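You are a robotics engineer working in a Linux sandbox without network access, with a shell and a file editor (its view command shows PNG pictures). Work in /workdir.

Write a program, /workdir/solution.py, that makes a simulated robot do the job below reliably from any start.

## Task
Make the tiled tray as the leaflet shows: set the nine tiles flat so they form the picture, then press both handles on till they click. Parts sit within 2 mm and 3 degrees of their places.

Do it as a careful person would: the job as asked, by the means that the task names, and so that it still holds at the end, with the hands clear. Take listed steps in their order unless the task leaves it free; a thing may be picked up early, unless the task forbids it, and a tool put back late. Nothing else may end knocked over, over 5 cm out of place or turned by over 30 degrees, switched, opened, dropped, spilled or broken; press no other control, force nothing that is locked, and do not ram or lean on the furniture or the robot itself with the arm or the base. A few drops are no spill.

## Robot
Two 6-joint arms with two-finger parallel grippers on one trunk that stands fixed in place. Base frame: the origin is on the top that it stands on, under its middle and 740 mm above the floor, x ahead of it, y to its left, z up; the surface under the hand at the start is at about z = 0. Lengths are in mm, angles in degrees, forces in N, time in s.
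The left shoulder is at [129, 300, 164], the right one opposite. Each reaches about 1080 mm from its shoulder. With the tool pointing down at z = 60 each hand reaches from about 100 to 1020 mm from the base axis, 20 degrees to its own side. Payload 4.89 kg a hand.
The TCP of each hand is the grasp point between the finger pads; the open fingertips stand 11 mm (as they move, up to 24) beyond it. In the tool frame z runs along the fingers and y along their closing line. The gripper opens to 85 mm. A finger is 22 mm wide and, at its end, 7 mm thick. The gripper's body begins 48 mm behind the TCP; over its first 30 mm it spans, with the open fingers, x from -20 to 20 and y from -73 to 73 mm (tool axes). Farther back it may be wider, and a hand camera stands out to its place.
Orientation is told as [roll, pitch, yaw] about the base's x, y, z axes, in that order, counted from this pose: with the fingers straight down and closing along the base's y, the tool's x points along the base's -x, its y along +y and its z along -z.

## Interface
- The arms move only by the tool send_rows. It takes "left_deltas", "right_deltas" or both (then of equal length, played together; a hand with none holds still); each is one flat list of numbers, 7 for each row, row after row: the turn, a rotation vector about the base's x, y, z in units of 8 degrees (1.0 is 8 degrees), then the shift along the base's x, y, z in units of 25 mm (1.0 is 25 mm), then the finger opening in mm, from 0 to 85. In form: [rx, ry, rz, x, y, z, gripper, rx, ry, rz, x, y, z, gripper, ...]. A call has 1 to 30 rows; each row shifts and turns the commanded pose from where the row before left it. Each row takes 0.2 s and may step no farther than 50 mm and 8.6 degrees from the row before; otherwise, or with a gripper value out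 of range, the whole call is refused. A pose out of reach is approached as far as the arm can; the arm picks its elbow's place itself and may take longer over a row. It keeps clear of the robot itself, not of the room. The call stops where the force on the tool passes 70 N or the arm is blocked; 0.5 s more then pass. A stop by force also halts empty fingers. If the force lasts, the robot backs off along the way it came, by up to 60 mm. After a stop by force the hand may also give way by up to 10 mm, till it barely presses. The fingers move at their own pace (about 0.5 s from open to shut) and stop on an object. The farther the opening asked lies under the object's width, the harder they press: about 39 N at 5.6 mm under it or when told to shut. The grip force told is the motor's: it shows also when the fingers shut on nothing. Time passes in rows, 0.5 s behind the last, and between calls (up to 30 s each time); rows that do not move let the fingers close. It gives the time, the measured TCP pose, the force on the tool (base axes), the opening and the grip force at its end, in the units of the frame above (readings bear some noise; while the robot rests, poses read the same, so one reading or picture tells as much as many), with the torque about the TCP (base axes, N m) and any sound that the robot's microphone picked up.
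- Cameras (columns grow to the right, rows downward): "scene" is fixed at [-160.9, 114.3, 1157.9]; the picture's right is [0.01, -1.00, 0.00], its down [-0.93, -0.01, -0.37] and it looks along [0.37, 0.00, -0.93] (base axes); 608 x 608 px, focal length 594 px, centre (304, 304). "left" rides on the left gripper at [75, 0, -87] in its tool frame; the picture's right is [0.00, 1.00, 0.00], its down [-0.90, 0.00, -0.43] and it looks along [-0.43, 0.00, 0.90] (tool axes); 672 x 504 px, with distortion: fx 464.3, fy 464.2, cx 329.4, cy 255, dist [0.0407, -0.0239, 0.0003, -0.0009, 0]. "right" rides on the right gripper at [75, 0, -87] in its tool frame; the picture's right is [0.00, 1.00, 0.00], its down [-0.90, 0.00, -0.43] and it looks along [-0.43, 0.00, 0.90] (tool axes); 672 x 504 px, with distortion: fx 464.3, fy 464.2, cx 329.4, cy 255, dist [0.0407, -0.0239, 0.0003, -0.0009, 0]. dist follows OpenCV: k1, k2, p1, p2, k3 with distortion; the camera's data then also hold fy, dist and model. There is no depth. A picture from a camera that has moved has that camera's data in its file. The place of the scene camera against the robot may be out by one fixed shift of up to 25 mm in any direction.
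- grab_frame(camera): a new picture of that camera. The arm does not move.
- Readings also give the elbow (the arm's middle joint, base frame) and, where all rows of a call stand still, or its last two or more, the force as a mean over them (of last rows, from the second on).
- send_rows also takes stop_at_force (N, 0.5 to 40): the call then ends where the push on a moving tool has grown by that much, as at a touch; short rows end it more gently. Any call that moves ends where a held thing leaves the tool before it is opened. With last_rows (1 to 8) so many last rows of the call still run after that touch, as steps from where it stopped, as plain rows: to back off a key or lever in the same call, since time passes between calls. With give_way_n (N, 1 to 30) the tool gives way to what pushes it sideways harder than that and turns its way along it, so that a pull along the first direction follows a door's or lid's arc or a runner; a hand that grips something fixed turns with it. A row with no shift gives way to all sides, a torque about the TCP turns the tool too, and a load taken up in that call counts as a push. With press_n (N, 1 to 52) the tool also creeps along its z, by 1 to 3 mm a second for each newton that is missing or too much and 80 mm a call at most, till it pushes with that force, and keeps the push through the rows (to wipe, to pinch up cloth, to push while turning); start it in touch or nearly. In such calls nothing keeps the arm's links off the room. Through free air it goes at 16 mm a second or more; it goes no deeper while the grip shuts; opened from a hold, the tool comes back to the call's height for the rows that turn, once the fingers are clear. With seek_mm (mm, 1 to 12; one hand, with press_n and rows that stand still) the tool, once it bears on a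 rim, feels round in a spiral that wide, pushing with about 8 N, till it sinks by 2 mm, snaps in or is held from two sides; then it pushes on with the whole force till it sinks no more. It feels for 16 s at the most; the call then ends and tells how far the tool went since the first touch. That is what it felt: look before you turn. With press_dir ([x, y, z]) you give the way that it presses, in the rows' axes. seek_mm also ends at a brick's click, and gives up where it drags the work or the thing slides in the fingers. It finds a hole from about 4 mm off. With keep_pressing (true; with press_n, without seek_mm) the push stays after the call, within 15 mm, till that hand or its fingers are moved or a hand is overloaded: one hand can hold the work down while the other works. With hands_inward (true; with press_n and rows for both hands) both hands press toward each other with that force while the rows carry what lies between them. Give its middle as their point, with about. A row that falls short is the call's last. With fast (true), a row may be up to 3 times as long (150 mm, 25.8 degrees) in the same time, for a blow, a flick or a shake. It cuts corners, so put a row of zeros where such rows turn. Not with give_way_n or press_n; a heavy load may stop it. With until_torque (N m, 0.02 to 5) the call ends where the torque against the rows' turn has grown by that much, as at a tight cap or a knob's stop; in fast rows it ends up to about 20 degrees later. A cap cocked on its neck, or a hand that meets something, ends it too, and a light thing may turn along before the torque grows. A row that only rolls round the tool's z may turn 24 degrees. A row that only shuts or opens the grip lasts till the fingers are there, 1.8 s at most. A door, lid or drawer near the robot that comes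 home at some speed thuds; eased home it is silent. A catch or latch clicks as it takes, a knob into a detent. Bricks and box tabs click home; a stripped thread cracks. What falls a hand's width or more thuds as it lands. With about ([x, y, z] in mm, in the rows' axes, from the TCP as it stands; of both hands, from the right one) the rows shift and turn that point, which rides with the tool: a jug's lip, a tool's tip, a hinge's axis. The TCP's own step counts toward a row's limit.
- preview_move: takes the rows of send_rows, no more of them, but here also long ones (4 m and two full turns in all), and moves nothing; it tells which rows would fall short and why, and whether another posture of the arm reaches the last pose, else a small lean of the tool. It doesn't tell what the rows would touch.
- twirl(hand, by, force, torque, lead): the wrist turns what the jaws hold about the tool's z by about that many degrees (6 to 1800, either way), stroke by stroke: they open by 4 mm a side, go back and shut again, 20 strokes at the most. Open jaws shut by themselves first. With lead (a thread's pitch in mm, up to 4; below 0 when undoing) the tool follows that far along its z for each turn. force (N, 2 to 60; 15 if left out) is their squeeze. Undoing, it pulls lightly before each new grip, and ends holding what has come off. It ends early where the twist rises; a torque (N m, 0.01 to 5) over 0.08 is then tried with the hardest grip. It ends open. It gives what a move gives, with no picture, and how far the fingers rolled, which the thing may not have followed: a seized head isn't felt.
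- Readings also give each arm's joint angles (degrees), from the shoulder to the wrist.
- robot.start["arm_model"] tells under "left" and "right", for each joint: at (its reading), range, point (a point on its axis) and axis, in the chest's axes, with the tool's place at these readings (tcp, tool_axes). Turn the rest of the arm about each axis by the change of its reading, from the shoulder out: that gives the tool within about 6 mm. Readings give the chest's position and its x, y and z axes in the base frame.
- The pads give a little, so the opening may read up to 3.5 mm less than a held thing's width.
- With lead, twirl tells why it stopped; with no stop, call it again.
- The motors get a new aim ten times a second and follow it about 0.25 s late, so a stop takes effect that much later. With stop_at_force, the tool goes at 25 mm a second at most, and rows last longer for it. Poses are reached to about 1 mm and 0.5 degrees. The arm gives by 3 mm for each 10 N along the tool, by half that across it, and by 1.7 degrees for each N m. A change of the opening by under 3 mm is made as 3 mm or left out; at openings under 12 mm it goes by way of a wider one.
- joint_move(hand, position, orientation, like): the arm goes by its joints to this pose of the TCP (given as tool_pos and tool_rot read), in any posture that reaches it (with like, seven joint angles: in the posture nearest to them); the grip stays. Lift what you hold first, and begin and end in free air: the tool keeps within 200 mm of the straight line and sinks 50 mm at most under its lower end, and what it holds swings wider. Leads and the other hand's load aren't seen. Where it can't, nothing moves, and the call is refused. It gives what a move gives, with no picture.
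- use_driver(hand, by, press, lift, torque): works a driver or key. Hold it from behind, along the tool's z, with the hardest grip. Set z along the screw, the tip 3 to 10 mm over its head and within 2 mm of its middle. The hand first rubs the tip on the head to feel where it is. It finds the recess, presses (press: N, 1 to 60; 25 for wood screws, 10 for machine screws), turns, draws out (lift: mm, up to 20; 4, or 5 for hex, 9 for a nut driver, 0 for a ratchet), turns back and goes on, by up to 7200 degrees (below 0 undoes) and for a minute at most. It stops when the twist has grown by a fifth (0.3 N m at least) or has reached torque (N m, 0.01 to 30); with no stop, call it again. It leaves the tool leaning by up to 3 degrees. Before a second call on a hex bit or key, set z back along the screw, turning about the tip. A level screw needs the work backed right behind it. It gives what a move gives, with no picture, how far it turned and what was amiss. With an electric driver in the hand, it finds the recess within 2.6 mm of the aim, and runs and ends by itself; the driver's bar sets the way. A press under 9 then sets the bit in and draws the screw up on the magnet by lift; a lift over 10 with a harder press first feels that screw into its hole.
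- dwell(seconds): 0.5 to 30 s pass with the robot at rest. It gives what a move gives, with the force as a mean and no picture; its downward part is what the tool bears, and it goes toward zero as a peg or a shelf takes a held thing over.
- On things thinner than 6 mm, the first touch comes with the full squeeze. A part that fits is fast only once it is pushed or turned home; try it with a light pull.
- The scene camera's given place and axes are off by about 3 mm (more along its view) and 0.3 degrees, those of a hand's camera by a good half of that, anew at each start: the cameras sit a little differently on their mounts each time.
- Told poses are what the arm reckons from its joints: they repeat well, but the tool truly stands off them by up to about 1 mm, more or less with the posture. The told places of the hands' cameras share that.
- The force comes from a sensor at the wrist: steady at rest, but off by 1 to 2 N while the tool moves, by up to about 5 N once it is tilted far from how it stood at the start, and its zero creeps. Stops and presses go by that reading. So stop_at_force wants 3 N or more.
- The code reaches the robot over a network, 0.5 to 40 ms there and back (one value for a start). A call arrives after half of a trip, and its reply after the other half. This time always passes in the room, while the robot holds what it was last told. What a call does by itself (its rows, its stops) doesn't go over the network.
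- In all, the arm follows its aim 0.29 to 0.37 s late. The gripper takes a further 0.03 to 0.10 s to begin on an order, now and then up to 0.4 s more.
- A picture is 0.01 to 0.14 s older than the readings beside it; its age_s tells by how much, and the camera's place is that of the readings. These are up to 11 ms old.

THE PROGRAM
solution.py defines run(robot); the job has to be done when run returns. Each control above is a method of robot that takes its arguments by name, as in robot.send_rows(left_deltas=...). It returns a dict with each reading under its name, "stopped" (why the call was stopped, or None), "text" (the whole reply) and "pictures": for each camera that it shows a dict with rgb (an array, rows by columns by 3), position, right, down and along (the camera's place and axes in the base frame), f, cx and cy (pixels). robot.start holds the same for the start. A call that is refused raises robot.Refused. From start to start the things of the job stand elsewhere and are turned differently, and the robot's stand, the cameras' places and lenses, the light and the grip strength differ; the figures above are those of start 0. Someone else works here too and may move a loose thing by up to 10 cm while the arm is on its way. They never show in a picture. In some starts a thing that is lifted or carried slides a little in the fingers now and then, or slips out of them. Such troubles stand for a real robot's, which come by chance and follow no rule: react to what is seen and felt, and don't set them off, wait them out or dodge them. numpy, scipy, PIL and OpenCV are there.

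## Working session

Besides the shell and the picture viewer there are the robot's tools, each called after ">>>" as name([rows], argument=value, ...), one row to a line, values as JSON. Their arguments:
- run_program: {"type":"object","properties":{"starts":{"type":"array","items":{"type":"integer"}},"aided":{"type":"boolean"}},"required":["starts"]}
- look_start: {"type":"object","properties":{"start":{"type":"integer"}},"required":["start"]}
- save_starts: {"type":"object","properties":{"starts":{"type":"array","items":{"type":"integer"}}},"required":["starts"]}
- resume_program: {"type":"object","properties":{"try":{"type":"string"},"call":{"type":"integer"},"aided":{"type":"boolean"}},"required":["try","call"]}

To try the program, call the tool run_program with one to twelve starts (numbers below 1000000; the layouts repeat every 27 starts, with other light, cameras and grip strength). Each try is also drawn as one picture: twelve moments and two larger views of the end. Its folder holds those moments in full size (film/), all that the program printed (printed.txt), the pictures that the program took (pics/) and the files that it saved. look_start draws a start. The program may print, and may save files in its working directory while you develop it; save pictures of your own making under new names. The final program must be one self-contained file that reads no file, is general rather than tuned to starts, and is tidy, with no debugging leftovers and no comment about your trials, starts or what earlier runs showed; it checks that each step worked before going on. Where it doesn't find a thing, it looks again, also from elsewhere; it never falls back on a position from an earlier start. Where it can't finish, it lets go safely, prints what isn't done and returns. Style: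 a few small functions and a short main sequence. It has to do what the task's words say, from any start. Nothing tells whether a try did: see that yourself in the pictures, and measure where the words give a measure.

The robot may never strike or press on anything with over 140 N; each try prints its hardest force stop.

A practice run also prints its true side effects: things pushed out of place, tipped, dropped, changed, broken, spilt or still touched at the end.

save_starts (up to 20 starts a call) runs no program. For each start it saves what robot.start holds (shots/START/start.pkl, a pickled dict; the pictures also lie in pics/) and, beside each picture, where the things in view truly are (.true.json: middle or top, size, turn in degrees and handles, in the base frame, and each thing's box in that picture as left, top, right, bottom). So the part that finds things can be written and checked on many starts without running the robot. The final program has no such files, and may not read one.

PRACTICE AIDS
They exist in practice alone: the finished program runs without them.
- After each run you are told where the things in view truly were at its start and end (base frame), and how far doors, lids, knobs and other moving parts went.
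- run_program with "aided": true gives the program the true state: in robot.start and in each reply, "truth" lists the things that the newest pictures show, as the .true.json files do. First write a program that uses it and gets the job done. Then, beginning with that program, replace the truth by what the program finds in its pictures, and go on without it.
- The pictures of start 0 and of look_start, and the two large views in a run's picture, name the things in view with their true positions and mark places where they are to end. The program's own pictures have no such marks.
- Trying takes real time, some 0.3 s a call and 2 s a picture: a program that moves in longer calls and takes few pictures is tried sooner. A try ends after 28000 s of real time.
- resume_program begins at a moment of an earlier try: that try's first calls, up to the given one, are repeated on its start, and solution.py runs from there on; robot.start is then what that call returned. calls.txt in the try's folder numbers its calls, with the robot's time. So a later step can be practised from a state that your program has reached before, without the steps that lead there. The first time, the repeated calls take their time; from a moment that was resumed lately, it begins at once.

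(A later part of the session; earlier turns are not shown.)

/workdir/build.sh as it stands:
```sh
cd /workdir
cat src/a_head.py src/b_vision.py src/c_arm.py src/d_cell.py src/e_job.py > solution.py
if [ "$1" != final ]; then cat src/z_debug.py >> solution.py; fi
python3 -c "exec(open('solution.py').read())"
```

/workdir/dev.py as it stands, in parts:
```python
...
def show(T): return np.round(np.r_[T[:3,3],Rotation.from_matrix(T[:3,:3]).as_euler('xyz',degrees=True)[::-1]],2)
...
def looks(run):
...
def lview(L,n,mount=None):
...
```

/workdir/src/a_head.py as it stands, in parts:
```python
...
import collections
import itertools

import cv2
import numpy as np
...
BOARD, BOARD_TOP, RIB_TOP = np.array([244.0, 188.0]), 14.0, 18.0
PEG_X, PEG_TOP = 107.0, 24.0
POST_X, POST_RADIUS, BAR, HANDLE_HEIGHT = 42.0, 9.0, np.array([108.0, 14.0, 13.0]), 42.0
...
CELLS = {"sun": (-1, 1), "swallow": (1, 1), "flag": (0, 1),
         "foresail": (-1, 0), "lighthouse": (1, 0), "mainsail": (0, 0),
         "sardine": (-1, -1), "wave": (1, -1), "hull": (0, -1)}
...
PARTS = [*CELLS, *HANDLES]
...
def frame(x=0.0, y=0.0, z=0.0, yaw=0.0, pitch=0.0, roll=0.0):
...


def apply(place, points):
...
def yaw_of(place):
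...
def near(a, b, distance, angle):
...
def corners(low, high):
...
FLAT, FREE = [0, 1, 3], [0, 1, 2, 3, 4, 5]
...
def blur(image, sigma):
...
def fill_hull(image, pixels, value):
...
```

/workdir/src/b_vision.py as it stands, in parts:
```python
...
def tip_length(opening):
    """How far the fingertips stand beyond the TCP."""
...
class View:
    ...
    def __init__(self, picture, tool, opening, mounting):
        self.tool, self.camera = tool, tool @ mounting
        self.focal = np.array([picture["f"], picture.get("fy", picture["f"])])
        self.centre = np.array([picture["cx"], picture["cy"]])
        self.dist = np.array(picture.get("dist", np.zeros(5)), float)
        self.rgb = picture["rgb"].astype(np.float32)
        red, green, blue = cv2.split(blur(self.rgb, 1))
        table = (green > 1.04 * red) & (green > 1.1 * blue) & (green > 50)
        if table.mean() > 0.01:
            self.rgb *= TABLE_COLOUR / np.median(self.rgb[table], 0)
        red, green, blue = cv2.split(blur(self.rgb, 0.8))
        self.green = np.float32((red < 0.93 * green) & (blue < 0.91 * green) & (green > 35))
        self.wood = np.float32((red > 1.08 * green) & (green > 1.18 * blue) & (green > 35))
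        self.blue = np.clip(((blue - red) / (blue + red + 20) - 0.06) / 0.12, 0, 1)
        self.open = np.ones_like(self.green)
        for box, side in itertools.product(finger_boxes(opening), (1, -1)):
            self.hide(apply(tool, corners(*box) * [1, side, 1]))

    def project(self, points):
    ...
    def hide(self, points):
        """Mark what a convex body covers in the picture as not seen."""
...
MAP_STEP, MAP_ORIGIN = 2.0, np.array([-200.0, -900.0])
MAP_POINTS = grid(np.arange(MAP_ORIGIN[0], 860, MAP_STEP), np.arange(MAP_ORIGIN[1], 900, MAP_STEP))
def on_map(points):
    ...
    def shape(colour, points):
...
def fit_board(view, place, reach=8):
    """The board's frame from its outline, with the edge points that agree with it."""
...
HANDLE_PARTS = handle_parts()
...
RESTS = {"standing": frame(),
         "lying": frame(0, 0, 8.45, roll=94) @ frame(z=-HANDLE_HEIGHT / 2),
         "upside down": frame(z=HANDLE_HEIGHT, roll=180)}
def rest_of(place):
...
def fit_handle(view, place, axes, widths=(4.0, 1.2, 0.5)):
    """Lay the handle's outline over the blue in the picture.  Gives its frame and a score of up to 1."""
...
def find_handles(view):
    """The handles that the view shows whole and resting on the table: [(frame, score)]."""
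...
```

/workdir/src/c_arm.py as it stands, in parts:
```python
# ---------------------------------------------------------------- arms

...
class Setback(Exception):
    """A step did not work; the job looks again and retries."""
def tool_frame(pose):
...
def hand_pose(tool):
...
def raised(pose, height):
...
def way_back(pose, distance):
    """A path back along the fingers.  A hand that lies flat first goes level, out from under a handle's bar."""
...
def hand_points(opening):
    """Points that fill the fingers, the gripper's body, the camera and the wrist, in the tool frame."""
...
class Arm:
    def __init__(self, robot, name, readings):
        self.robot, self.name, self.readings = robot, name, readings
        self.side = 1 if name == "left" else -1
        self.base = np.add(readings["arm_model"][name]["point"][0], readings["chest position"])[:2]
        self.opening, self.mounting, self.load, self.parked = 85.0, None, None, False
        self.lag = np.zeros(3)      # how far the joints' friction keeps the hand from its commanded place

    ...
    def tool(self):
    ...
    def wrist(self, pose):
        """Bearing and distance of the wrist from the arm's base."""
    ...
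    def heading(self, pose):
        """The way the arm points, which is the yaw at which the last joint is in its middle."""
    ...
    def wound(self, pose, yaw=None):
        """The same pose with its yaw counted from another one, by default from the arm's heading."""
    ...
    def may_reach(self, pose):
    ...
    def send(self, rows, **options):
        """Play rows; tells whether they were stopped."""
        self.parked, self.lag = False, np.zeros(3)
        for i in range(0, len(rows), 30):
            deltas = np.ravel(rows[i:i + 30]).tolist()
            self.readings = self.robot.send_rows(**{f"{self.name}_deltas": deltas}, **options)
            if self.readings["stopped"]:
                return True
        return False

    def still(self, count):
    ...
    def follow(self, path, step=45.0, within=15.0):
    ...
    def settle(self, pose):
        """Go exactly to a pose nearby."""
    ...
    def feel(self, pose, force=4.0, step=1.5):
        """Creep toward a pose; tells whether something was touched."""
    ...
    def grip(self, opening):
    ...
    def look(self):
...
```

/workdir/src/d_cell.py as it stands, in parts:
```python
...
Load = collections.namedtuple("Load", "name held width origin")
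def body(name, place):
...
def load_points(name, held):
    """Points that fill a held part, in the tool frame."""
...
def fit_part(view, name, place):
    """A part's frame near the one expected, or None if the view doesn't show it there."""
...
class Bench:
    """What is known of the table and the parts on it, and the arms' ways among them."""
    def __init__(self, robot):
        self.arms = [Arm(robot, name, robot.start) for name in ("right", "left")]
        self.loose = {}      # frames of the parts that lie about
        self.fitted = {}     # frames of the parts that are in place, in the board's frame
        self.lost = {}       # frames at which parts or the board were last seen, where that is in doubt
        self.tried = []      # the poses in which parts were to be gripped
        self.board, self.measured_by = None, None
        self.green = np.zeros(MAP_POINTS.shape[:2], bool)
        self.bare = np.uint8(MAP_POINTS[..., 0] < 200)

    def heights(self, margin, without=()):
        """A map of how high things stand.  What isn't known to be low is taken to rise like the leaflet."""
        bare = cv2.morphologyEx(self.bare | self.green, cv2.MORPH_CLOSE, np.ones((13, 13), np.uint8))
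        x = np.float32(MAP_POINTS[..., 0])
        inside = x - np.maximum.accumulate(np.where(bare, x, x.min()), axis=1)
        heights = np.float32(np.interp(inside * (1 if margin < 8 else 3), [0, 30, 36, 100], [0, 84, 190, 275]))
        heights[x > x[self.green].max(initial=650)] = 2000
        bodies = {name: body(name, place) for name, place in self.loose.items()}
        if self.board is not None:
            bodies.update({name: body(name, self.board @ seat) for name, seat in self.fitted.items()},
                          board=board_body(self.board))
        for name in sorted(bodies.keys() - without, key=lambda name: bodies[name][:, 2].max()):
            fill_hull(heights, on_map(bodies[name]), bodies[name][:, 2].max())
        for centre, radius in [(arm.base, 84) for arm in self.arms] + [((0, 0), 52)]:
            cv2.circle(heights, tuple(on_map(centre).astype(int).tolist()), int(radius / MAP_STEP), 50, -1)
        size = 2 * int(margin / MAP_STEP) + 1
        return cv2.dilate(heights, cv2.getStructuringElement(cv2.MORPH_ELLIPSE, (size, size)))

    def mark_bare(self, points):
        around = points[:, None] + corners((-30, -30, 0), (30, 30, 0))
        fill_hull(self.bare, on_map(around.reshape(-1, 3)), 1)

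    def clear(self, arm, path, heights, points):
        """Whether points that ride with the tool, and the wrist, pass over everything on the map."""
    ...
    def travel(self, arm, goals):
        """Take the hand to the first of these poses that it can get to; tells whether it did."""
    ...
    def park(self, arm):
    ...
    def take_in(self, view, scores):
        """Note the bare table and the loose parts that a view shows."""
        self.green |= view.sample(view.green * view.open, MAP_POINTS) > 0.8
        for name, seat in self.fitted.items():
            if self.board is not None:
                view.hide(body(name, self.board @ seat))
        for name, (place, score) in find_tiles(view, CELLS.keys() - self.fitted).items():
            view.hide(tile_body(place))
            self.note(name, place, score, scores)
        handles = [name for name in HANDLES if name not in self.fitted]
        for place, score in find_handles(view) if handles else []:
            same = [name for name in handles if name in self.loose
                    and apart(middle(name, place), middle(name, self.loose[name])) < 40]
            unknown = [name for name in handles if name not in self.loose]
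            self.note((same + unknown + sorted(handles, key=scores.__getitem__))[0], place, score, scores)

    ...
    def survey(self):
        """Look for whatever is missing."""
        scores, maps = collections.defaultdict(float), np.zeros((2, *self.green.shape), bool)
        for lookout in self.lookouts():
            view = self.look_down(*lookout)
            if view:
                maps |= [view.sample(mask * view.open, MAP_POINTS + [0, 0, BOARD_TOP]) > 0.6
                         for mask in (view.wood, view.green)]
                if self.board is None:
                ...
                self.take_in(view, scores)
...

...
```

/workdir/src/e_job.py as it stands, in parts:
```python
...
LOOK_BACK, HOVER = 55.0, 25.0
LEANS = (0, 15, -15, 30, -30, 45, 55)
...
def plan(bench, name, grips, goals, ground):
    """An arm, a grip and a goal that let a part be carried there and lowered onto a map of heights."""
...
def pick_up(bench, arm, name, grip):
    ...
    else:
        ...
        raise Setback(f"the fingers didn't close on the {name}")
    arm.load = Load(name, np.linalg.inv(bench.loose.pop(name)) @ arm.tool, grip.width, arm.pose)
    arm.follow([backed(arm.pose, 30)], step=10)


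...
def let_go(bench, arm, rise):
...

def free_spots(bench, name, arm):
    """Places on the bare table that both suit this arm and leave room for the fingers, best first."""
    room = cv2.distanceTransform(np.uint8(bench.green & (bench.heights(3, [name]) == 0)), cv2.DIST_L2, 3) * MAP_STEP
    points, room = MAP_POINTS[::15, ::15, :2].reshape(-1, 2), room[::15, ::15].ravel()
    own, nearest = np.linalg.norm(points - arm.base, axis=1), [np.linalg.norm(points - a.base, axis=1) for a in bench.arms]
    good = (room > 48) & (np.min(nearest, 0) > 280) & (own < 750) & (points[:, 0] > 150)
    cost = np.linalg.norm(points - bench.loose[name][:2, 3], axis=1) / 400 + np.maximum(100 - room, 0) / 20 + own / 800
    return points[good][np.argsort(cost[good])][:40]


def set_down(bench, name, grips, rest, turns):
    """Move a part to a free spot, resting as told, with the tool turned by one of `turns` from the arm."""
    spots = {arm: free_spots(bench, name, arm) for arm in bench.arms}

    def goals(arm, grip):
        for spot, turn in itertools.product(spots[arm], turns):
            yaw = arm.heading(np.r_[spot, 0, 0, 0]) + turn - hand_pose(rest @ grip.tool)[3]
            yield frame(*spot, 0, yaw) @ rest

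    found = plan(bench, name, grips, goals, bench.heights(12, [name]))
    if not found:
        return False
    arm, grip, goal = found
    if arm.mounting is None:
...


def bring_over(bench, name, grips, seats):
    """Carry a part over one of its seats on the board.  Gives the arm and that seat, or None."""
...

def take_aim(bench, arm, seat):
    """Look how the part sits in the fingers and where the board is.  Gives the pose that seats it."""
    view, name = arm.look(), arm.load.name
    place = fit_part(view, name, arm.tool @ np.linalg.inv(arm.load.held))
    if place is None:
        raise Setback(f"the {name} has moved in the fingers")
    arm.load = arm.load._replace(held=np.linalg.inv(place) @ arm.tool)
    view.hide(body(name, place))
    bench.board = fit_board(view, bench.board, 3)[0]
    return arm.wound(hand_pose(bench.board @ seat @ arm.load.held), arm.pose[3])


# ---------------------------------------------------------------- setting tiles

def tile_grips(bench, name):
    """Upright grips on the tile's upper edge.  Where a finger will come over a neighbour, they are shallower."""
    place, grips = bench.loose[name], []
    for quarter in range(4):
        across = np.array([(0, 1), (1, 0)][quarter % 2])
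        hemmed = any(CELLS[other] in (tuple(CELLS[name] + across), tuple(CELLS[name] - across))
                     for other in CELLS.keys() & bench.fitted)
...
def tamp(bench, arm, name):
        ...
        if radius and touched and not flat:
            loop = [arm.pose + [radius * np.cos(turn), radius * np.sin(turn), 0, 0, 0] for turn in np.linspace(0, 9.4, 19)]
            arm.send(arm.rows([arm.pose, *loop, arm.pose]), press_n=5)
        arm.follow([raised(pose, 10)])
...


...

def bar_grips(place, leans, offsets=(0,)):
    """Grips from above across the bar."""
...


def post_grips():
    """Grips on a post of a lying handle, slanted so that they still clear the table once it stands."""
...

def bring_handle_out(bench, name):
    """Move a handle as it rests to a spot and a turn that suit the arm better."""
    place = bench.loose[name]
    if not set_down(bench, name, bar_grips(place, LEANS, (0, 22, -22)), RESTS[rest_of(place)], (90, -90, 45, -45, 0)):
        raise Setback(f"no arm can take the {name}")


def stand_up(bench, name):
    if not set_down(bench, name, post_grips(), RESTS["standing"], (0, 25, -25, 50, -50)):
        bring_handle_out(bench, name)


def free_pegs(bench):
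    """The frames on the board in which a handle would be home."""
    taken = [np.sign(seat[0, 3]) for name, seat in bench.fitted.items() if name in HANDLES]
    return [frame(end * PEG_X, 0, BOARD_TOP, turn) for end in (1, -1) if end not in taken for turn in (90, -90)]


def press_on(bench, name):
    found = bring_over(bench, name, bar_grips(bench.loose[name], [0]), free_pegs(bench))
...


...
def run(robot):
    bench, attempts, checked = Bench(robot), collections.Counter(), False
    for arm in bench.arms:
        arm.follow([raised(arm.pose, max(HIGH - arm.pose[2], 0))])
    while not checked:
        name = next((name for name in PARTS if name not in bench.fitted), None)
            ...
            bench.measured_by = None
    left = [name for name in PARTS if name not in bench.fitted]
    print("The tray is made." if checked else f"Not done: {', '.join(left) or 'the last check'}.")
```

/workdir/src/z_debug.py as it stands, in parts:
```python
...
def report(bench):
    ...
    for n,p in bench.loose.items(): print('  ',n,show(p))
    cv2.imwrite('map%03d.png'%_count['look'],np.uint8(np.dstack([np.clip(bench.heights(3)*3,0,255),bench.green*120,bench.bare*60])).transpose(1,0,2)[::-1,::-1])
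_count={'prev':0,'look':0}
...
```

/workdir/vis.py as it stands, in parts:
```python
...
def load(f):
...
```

>>> run_program(starts=[0], aided=true)

```text
start 0: the program ran to its end; ended at 84 s after 31 calls; force stops 0; side effects: none; picture: runs/019_start0/film.png
truly, at the start (base frame, mm): oak board middle [337.0, -23.0, 12.0], turned 179.0 degrees; sun tile middle [260.0, -336.0, 5.0], turned -121.0 degrees; flag tile middle [441.0, 246.0, 5.0], turned 43.0 degrees; swallow tile middle [313.0, 134.0, 5.0], turned 76.0 degrees; foresail tile middle [122.0, -108.0, 5.0], turned 29.0 degrees; mainsail tile middle [147.0, 169.0, 5.0], turned 3.0 degrees; lighthouse tile middle [157.0, 70.0, 5.0], turned -75.0 degrees; sardine tile middle [277.0, -188.0, 5.0], turned 95.0 degrees; hull tile middle [264.0, -478.0, 5.0], turned -86.0 degrees; wave tile middle [267.0, 440.0, 5.0], turned -18.0 degrees; tray handle middle [322.0, 303.0, 8.0], turned -66.0 degrees; tray handle middle [172.0, -326.0, 8.0], turned -1.0 degrees; grout box middle [692.0, 457.0, 85.0], turned -86.0 degrees; leaflet middle [605.0, -83.0, 133.0], turned -81.0 degrees
truly, at the end (base frame, mm): oak board middle [337.0, -23.0, 12.0], turned 179.0 degrees; sun tile middle [260.0, -336.0, 5.0], turned -121.0 degrees; flag tile middle [441.0, 246.0, 5.0], turned 43.0 degrees; swallow tile middle [313.0, 134.0, 5.0], turned 76.0 degrees; foresail tile middle [122.0, -108.0, 5.0], turned 29.0 degrees; mainsail tile middle [147.0, 169.0, 5.0], turned 3.0 degrees; lighthouse tile middle [157.0, 70.0, 5.0], turned -75.0 degrees; sardine tile middle [277.0, -188.0, 5.0], turned 95.0 degrees; hull tile middle [264.0, -478.0, 5.0], turned -86.0 degrees; wave tile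 middle [267.0, 440.0, 5.0], turned -18.0 degrees; tray handle middle [322.0, 303.0, 8.0], turned -66.0 degrees; tray handle middle [172.0, -326.0, 8.0], turned -1.0 degrees
survey: looks 8 board [ 341.  -23.    0. -180.    0.    0.] missing []
   hull [ 265.32 -478.42   10.    -85.65    0.      0.  ]
   sardine [ 278.28 -186.48   10.     95.53    0.      0.  ]
   sun [ 261.47 -334.97   10.   -120.56    0.      0.  ]
   first handle [ 151.17 -326.18    9.91   89.01    0.     94.  ]
   swallow [314.32 135.15  10.    75.76   0.     0.  ]
   foresail [ 123.04 -106.89   10.     29.35    0.      0.  ]
   flag [441.73 247.67  10.    43.04   0.     0.  ]
   wave [265.22 440.78  10.   -18.5    0.     0.  ]
   second handle [313.66 323.87   9.91  23.7    0.    94.  ]
   lighthouse [158.67  72.17  10.   -75.33   0.     0.  ]
   mainsail [148.61 170.45  10.     2.6    0.     0.  ]
===== first handle
[('left', array([ 173.35, -284.56,   28.6 , -180.99,  -24.  ])), ('left', array([ 171.9 , -368.54,   28.6 , -180.99,  -24.  ]))]
plan first handle: none previews 10 looks 8 t 84.5 cpu 45
===== second handle
[('left', array([360.74, 321.1 ,  28.6 , 113.7 , -24.  ])), ('left', array([283.82, 287.34,  28.6 , 113.7 , -24.  ])), ('right', array([283.82, 287.34,  28.6 , 113.7 , -24.  ])), ('right', array([360.74, 321.1 ,  28.6 , 113.7 , -24.  ]))]
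plan second handle: none previews 10 looks 8 t 84.5 cpu 46
```

```bash
cd /workdir && cat runs/019*/printed.txt | cut -c1-520
```

```text
survey: looks 8 board [ 341.  -23.    0. -180.    0.    0.] missing []
   hull [ 265.32 -478.42   10.    -85.65    0.      0.  ]
   sardine [ 278.28 -186.48   10.     95.53    0.      0.  ]
   sun [ 261.47 -334.97   10.   -120.56    0.      0.  ]
   first handle [ 151.17 -326.18    9.91   89.01    0.     94.  ]
   swallow [314.32 135.15  10.    75.76   0.     0.  ]
   foresail [ 123.04 -106.89   10.     29.35    0.      0.  ]
   flag [441.73 247.67  10.    43.04   0.     0.  ]
   wave [265.22 440.78  10.   -18.5    0.     0.  ]
   second handle [313.66 323.87   9.91  23.7    0.    94.  ]
   lighthouse [158.67  72.17  10.   -75.33   0.     0.  ]
   mainsail [148.61 170.45  10.     2.6    0.     0.  ]
===== first handle
[('left', array([ 173.35, -284.56,   28.6 , -180.99,  -24.  ])), ('left', array([ 171.9 , -368.54,   28.6 , -180.99,  -24.  ]))]
plan first handle: none previews 10 looks 8 t 84.5 cpu 45
===== second handle
[('left', array([360.74, 321.1 ,  28.6 , 113.7 , -24.  ])), ('left', array([283.82, 287.34,  28.6 , 113.7 , -24.  ])), ('right', array([283.82, 287.34,  28.6 , 113.7 , -24.  ])), ('right', array([360.74, 321.1 ,  28.6 , 113.7 , -24.  ]))]
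plan second handle: none previews 10 looks 8 t 84.5 cpu 46
```

```bash
cd /workdir && cat > off.py <<'E'
exec(open('/workdir/dev.py').read())
for f in 'c_arm','d_cell','e_job': exec(open(f'/workdir/src/{f}.py').read())
class Fake:
    def __init__(s,n=0): s.start=pickle.load(open(f'/workdir/shots/{n}/start.pkl','rb'))
def offbench(f,n=0):
    b=Bench(Fake(n)); b.__dict__.update(pickle.load(open(f,'rb'))); return b
def mapimg(b,h):
    return np.uint8(np.dstack([np.clip(h,0,255),b.green*120,b.bare*60]))
def savemap(im,out='pics/a.png'): cv2.imwrite(out,cv2.resize(np.ascontiguousarray(im.transpose(1,0,2)[::-1,::-1]),None,fx=2,fy=2,interpolation=cv2.INTER_NEAREST))
E
cat > t18.py <<'E'
exec(open('off.py').read())
b=offbench('runs/019_start0/bench.pkl')
for n in CELLS: del b.loose[n]
name='second handle'; rest=RESTS['standing']; ground=b.heights(12,[name])
im=mapimg(b,ground)
g=post_grips()[0]
points = np.r_[hand_points(g.opening), load_points(name, g.tool)]
for ai,arm in enumerate(b.arms):
    for x in range(120,600,30):
        for y in range(-800,800,30):
            c=0
            for turn in (0,25,-25,50,-50,75,-75):
                yaw = arm.heading(np.r_[x,y, 0, 0, 0]) + turn - hand_pose(rest @ g.tool)[3]
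                put=arm.wound(hand_pose(frame(x,y,0,yaw)@g.tool))
                c+= arm.may_reach(put) and b.clear(arm,[raised(put,HOVER),put,*way_back(put,30)],ground,points)
            if c: cv2.circle(im,tuple((on_map([x,y+ai*10]).astype(int)).tolist()),min(c,4),(255,255,255) if ai else (0,255,255),1)
    for s in free_spots(b,name,arm): cv2.circle(im,tuple((on_map(s+[0,ai*6]).astype(int)).tolist()),1,(0,0,255),-1)
savemap(im)
E
time python3 t18.py
```

```text
real	0m7.292s
user	0m7.132s
sys	0m0.150s
```

View /workdir/pics/a.png

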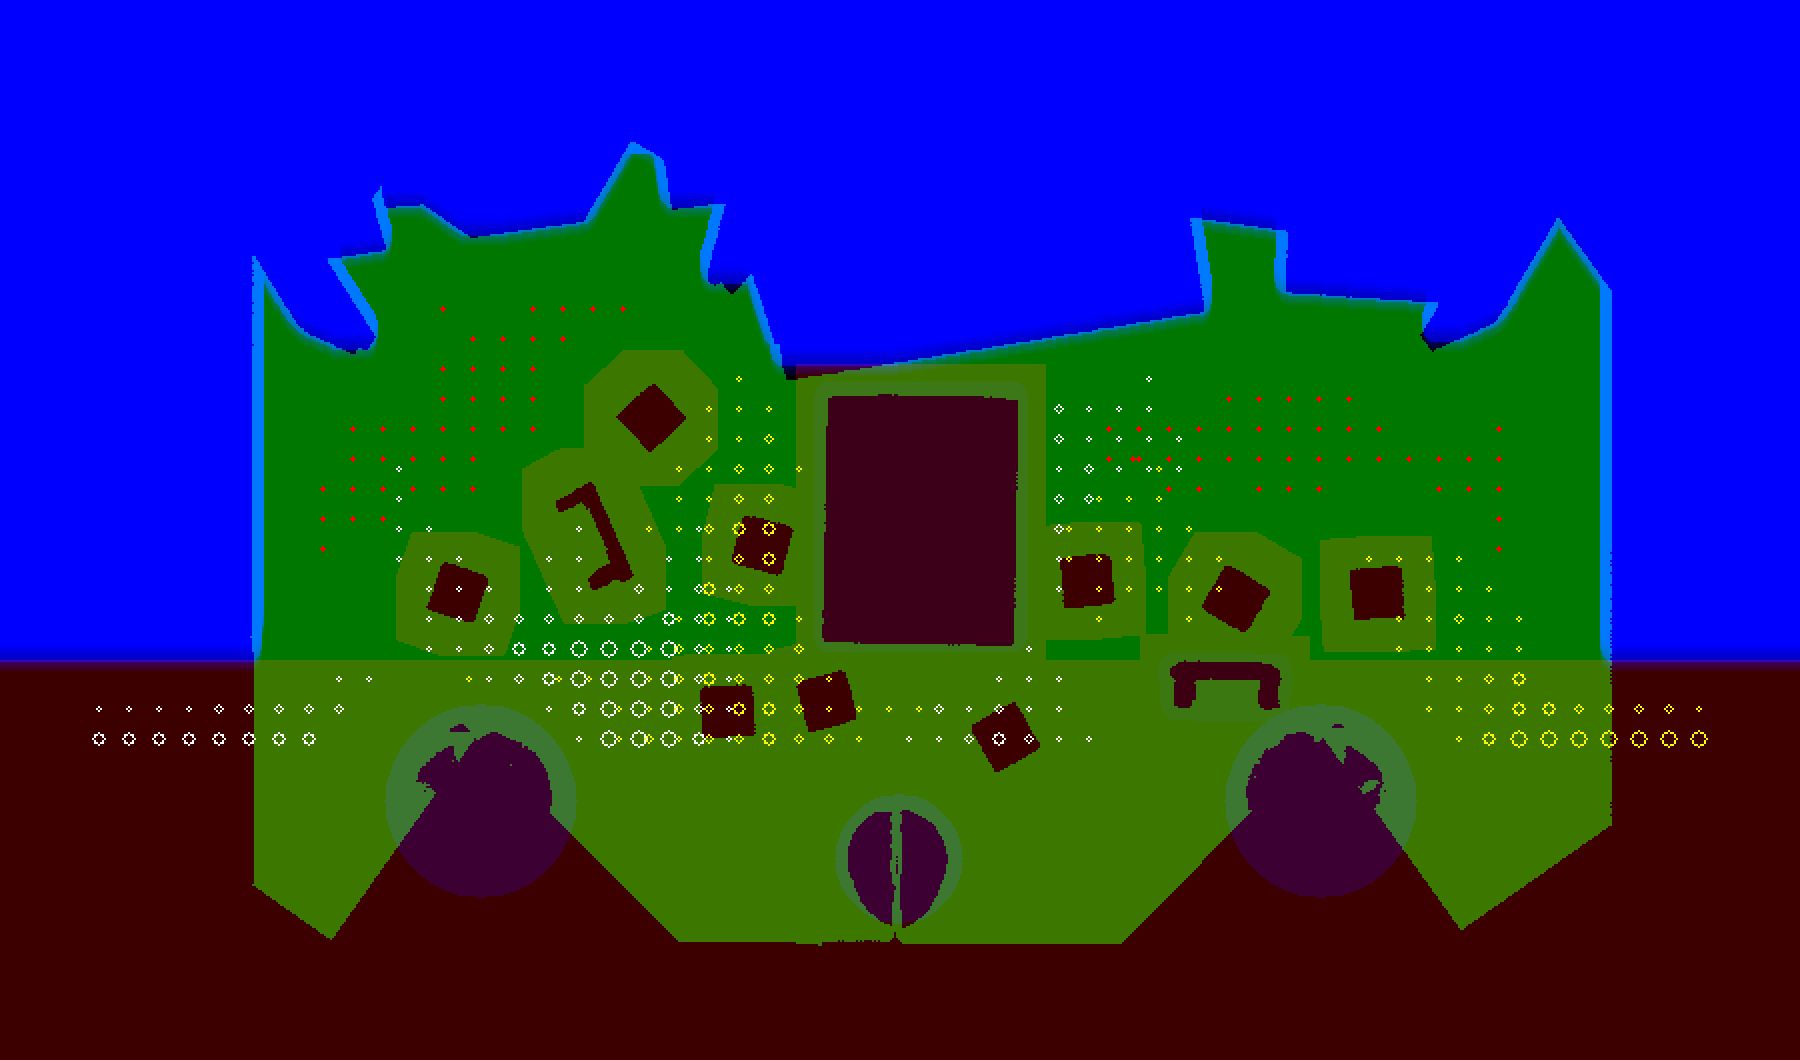

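```bash
cd /workdir && cat > t17.py <<'E'
exec(open('dev.py').read())
L=looks('runs/015_start12')
ims=[]
for n in 17,18,21,22,26:
    v=lview(L,n)
    red,green,blue=cv2.split(blur(v.rgb,.8)); low=np.minimum(red,green)
    v.blue=np.clip(((blue-low)/(blue+low+20)-0.02)/0.12,0,1)
    if L[n][1]['load']:
        held=L[n][1]['load'][1]; P=v.tool@np.linalg.inv(held)
        v.hide(apply(v.tool,corners((-60,-12,-10),(11,12,24))))
    else: P=find_handles(v)[0][0] if 0 else frame(159.5,689.5,0,7)
    im=cv2.resize(np.uint8(np.clip(v.rgb[...,::-1],0,255)),None,fx=3,fy=3,interpolation=cv2.INTER_CUBIC)
    def draw(P,c):
        for part in HANDLE_PARTS:
            h=cv2.convexHull(np.int32((v.project(apply(P,part))*3+1)*16)); cv2.polylines(im,[h],True,c,1,shift=4)
    for ax in FLAT,[0,1,2,3],FREE:
        F,s=fit_handle(v,P,ax); print(n,ax,show(np.linalg.inv(P)@F),s)
        if ax==FLAT: draw(F,(0,0,255))
    m=cv2.resize(np.uint8(v.blue*(100+155*v.open)),None,fx=3,fy=3,interpolation=cv2.INTER_NEAREST)
    if n!=21: ims+= [im[250:,870:1120],np.dstack([m]*3)[250:,870:1120]]
cv2.imwrite('pics/a.png',np.hstack(ims))
E
python3 t17.py
```

```text
17 [0, 1, 3] [-0.45  1.14  0.    0.15  0.    0.  ] 0.9797155857086182
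17 [0, 1, 2, 3] [-0.49  1.14 -0.17  0.14  0.    0.  ] 0.9797886610031128
17 [0, 1, 2, 3, 4, 5] [-0.01  1.28  0.51  0.15 -1.24  0.22] 0.9822239875793457
18 [0, 1, 3] [-1.18  0.31 -0.   -0.15 -0.    0.  ] 0.0
18 [0, 1, 2, 3] [  0.74   0.34 -13.81   0.08   0.    -0.  ] 0.9806006550788879
18 [0, 1, 2, 3, 4, 5] [  0.44  -0.35 -14.22  -0.13   1.09  -0.87] 0.9863824248313904
21 [0, 1, 3] [ 0.11 -0.22  0.   -0.06  0.    0.  ] 0.9795857071876526
21 [0, 1, 2, 3] [ 0.07 -0.22  0.14 -0.06  0.    0.  ] 0.9793937802314758
21 [0, 1, 2, 3, 4, 5] [-0.35 -0.31  0.62 -0.06  1.08 -0.14] 0.9817280173301697
22 [0, 1, 3] [ 0.83  0.44 -0.    0.07  0.   -0.  ] 0.0
22 [0, 1, 2, 3] [ 1.55  0.48 -4.74  0.17  0.   -0.  ] 0.0
22 [0, 1, 2, 3, 4, 5] [ 1.21  0.1  -5.27  0.08  1.41 -0.5 ] 0.0
26 [0, 1, 3] [-0.23 -0.12 -0.    1.06 -0.01  0.  ] 0.0
26 [0, 1, 2, 3] [ 2.19  0.17 13.97  0.36 -0.    0.  ] 0.0
26 [0, 1, 2, 3, 4, 5] [ 0.29 -0.54 17.03  0.61  4.75 -0.76] 0.0
```

View /workdir/pics/a.png

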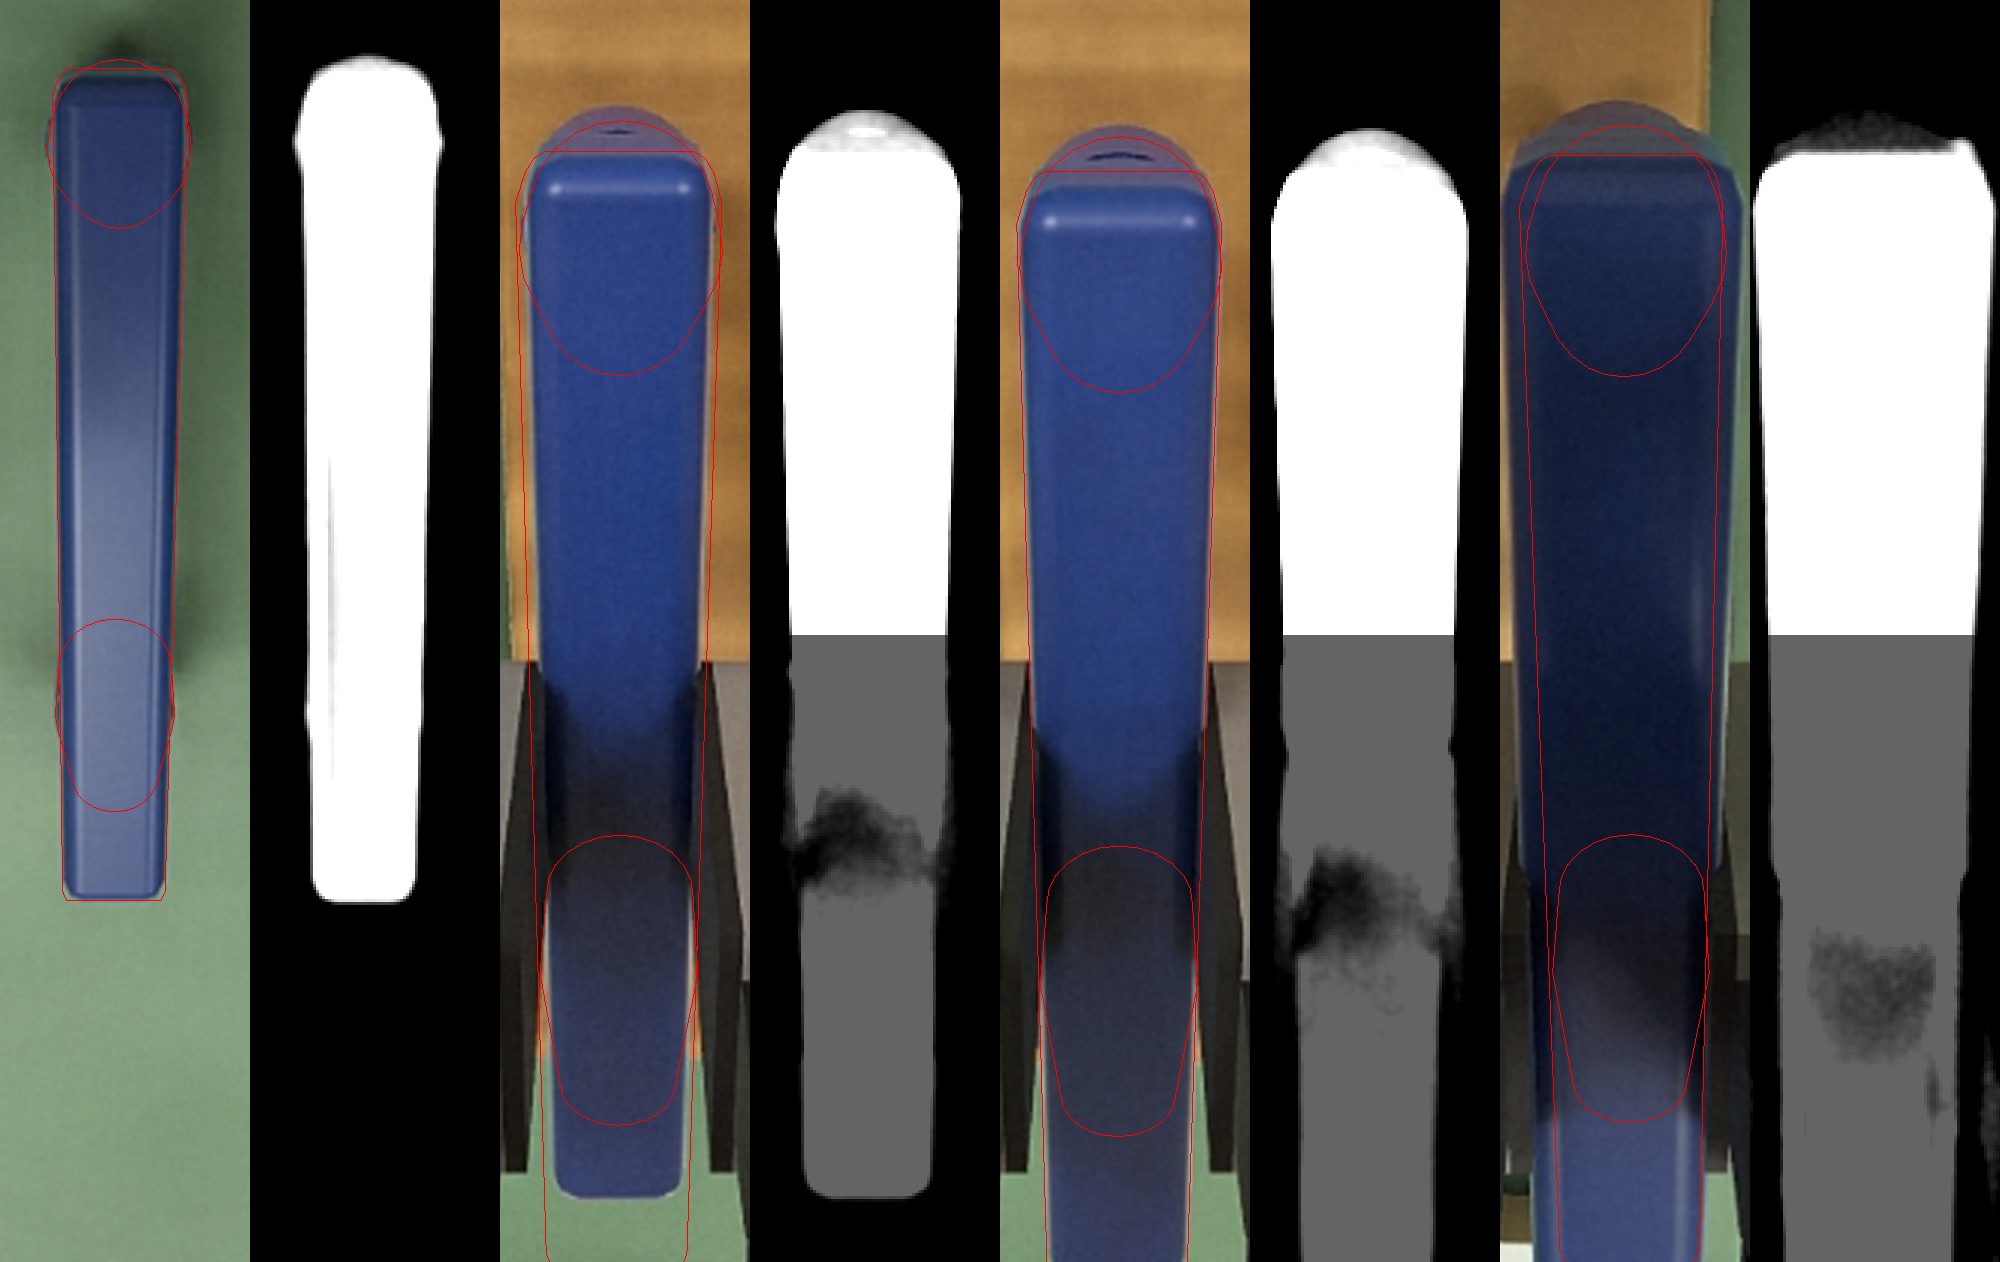

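```bash
cd /workdir && python3 - <<'E'
def sub(f,a,b,n=1):
    s=open(f).read(); assert s.count(a)>=1,(f,a); open(f,'w').write(s.replace(a,b) if n==0 else s.replace(a,b,n))
def between(f,a,b,new):
    s=open(f).read(); i=s.index(a); j=s.index(b,i); open(f,'w').write(s[:i]+new+s[j:])
B,C,D,J,Z='src/b_vision.py','src/c_arm.py','src/d_cell.py','src/e_job.py','src/z_debug.py'
sub(B,"        self.blue = np.clip(((blue - red) / (blue + red + 20) - 0.06) / 0.12, 0, 1)\n",
"        least = np.minimum(red, green)\n        self.blue = np.clip(((blue - least) / (blue + least + 20) - 0.02) / 0.12, 0, 1)\n")
# one table map
sub(D,"""        self.green = np.zeros(MAP_POINTS.shape[:2], bool)
        self.bare = np.uint8(MAP_POINTS[..., 0] < 200)
""","""        self.table = np.zeros(MAP_POINTS.shape[:2], np.uint8)      # bare, or under a known thing
""")
sub(D,"""        bare = cv2.morphologyEx(self.bare | self.green, cv2.MORPH_CLOSE, np.ones((13, 13), np.uint8))
        x = np.float32(MAP_POINTS[..., 0])
        inside = x - np.maximum.accumulate(np.where(bare, x, x.min()), axis=1)
""","""        x = np.float32(MAP_POINTS[..., 0])
        low = cv2.morphologyEx(self.table | (x < 200), cv2.MORPH_CLOSE, np.ones((15, 15), np.uint8))
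        inside = x - np.maximum.accumulate(np.where(low, x, x.min()), axis=1)
""")
sub(D,"x[self.green].max(initial=650)","x[self.table > 0].max(initial=650)")
sub(D,"""    def mark_bare(self, points):
        around = points[:, None] + corners((-30, -30, 0), (30, 30, 0))
        fill_hull(self.bare, on_map(around.reshape(-1, 3)), 1)
""","""    def mark_table(self, points):
        around = points[:, None] + corners((-10, -10, 0), (10, 10, 0))
        fill_hull(self.table, on_map(around.reshape(-1, 3)), 1)
""")
sub(D,"mark_bare","mark_table",0)
sub(D,"self.green |= view.sample","self.table |= view.sample")
sub(D,"(2, *self.green.shape)","(2, *self.table.shape)")
sub(Z,"bench.green*120,bench.bare*60","bench.table*120,bench.table*0")
# sounds
sub(C,"        self.lag = np.zeros(3) ","        self.heard = \"\"\n        self.lag = np.zeros(3) ")
sub(C,"""            if self.readings["stopped"]:
                return True""","""            self.heard += str(self.readings.get("heard", ""))
            if self.readings["stopped"]:
                return True""")
sub(J,"""    arm.load = Load(name, np.linalg.inv(bench.loose.pop(name)) @ arm.tool, grip.width, arm.pose)
""","""    aside, _, deeper = apply(np.linalg.inv(bench.loose.pop(name) @ grip.tool), arm.pose[:3])
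    arm.load = Load(name, grip.tool @ frame(aside, 0, deeper), grip.width, arm.pose)
""")
between(J,"def free_spots","    found = plan(bench, name, grips, goals, bench.heights(12",'''def free_spots(bench, name, arm):
    """Places on the bare table that suit this arm and leave room for the fingers, best first."""
    room = cv2.distanceTransform(bench.table & (bench.heights(3, [name]) == 0), cv2.DIST_L2, 3) * MAP_STEP
    points, room = MAP_POINTS[::15, ::15, :2].reshape(-1, 2), room[::15, ::15].ravel()
    reach = np.array([np.linalg.norm(points - other.base, axis=1) for other in bench.arms])
    own = reach[bench.arms.index(arm)]
    good = (room > 45) & (reach.min(0) > 200) & (abs(reach - 520).min(0) < 230) & (own < 800) & (points[:, 0] > 120)
    cost = np.linalg.norm(points - bench.loose[name][:2, 3], axis=1) / 400 + np.maximum(100 - room, 0) / 25
    return points[good][np.argsort((cost + own / 800 + 2 * (reach.min(0) < 290))[good])]


def set_down(bench, name, grips, rest, turns, next_grip=None):
    """Move a part to a free spot.  It is to rest as told, with a grip on it turned by one of `turns` from the arm."""
    spots = {arm: free_spots(bench, name, arm) for arm in bench.arms}

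    def goals(arm, grip):
        for spot, turn in itertools.product(spots[arm], turns):
            yaw = arm.heading(np.r_[spot, 0, 0, 0]) + turn - hand_pose(rest @ (next_grip or grip).tool)[3]
            goal = frame(*spot, 0, yaw) @ rest
            if not next_grip or arm.wrist(hand_pose(goal @ next_grip.tool))[1] > 330:
                yield goal

''')
between(J,"def take_aim","# ------",'''def take_aim(bench, arm, seat):
    """Look where the board is, and how a tile sits in the fingers.  Gives the pose that seats the held part."""
    view, name = arm.look(), arm.load.name
    place = arm.tool @ np.linalg.inv(arm.load.held)
    if name in CELLS:
        place = fit_part(view, name, place)
        if place is None:
            raise Setback(f"the {name} has moved in the fingers")
        arm.load = arm.load._replace(held=np.linalg.inv(place) @ arm.tool)
    view.hide(body(name, place))
    bench.board = fit_board(view, bench.board, 3)[0]
    return arm.wound(hand_pose(bench.board @ seat @ arm.load.held), arm.pose[3])


def ring(radius, count):
    """Level offsets for a pose, all round it."""
    return [radius * np.r_[np.cos(turn), np.sin(turn), 0, 0, 0] for turn in np.arange(count) * 2 * np.pi / count]


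''')
sub(J,"""            loop = [arm.pose + [radius * np.cos(turn), radius * np.sin(turn), 0, 0, 0] for turn in np.linspace(0, 9.4, 19)]
""","""            loop = [arm.pose + offset for offset in ring(radius, 10) * 2]
""")
between(J,"def bring_handle_out","def free_pegs",'''def bring_handle_out(bench, name):
    """Move a handle as it rests to a spot and a turn that suit the arm better."""
    place = bench.loose[name]
    next_grip = post_grips()[0] if rest_of(place) == "lying" else None
    if not set_down(bench, name, bar_grips(place, LEANS, (0, 22, -22)), RESTS[rest_of(place)],
                    (0, 40, -40, 80, -80), next_grip):
        raise Setback(f"no arm can take the {name}")


def stand_up(bench, name):
    if not set_down(bench, name, post_grips(), RESTS["standing"], (0, 25, -25, 50, -50, 75, -75)):
        bring_handle_out(bench, name)


''')
between(J,"def press_on","# ------",'''def find_pegs(arm, pose):
    """Feel for the pegs' tops, then let the held handle sink over them, trying all round if need be."""
    def lower(spot):
        arm.settle(raised(spot, top + 3))
        arm.feel(raised(spot, -1), step=1)
        return arm.pose[2] - pose[2]

    top, beside = PEG_TOP - BOARD_TOP, np.r_[tool_frame(pose)[:3, 0], 0, 0] * 3.5
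    arm.follow([raised(pose + beside, HOVER)])
    touched = arm.feel(raised(pose + beside, top + 3), step=3) or lower(pose + beside)
    print("  TOP", touched, arm.pose - pose)
    if abs(arm.pose[2] - pose[2] - top) > 2.5:
        raise Setback(f"the {arm.load.name} has moved in the fingers")
    for offset in [np.zeros(5), *ring(1.7, 6), *ring(3.2, 10)]:
        arm.follow([raised(arm.pose, pose[2] + top + 3 - arm.pose[2])])
        if lower(pose + offset) > top / 2:
            print("  DOWN", arm.pose - pose)
            arm.send(arm.still(12), press_n=7, give_way_n=1)
        print("  PEG", offset, arm.pose - pose)
        if arm.pose[2] - pose[2] < top / 2:
            return
    raise Setback(f"the {arm.load.name} doesn't go over its pegs")


def press_home(bench, arm, name, seat):
    """Push on the bar with the shut fingertips, harder and harder, till it clicks."""
    tips = bench.board @ seat @ frame(z=HANDLE_HEIGHT + tip_length(0), yaw=90)
    poses, arm.opening = [np.r_[tips[:3, 3], yaw_of(tips) + turn, 0] for turn in (90, -90, 0, 180)], 0.0
    poses = sorted((arm.wound(pose) for pose in poses), key=lambda pose: abs(pose[3] - arm.pose[3]))
    arm.grip(0)
    if not bench.travel(arm, [raised(pose, 16) for pose in poses]):
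        raise Setback(f"there is no way to the {name}")
    pose = min(poses, key=lambda pose: abs(pose[3] - arm.pose[3]))
    if not arm.feel(raised(pose, -3)) or arm.pose[2] - pose[2] > 6:
        raise Setback(f"the {name} isn't on its pegs")
    for force in 15, 25, 35, 45, 52:
        if not CLICK.search(arm.heard):
            arm.send(arm.still(8), press_n=force)
            print("  PRESS", force, arm.pose - pose, arm.heard)
    height = arm.pose[2] - pose[2]
    arm.follow([raised(pose, HOVER)], step=10)
    if not CLICK.search(arm.heard) and abs(height) > 0.7:
        raise Setback(f"the {name} doesn't click")


def press_on(bench, name):
    seats = [seat for seat in free_pegs(bench) if near(bench.loose[name], bench.board @ seat, 3, 3)]
    if seats:
        arm, seat = bench.measured_by, seats[0]
    else:
        found = bring_over(bench, name, bar_grips(bench.loose[name], [0]), free_pegs(bench))
        if not found:
            return bring_handle_out(bench, name)
        arm, seat = found
        arm.heard = ""
        find_pegs(arm, take_aim(bench, arm, seat))
        let_go(bench, arm, 32)
    press_home(bench, arm, name, seat)
    del bench.loose[name]
    bench.fitted[name], arm.heard = seat, ""


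''')
sub(J,"def bar_grips",'CLICK = re.compile("snap|click")\n\n\ndef bar_grips')
sub('src/a_head.py',"import itertools\n","import itertools\nimport re\n")
sub(J,"""    left = [name for name in PARTS""","""    for arm in bench.arms:
        bench.park(arm)
    left = [name for name in PARTS""")
E
sh build.sh
```

```text
(no output)
```

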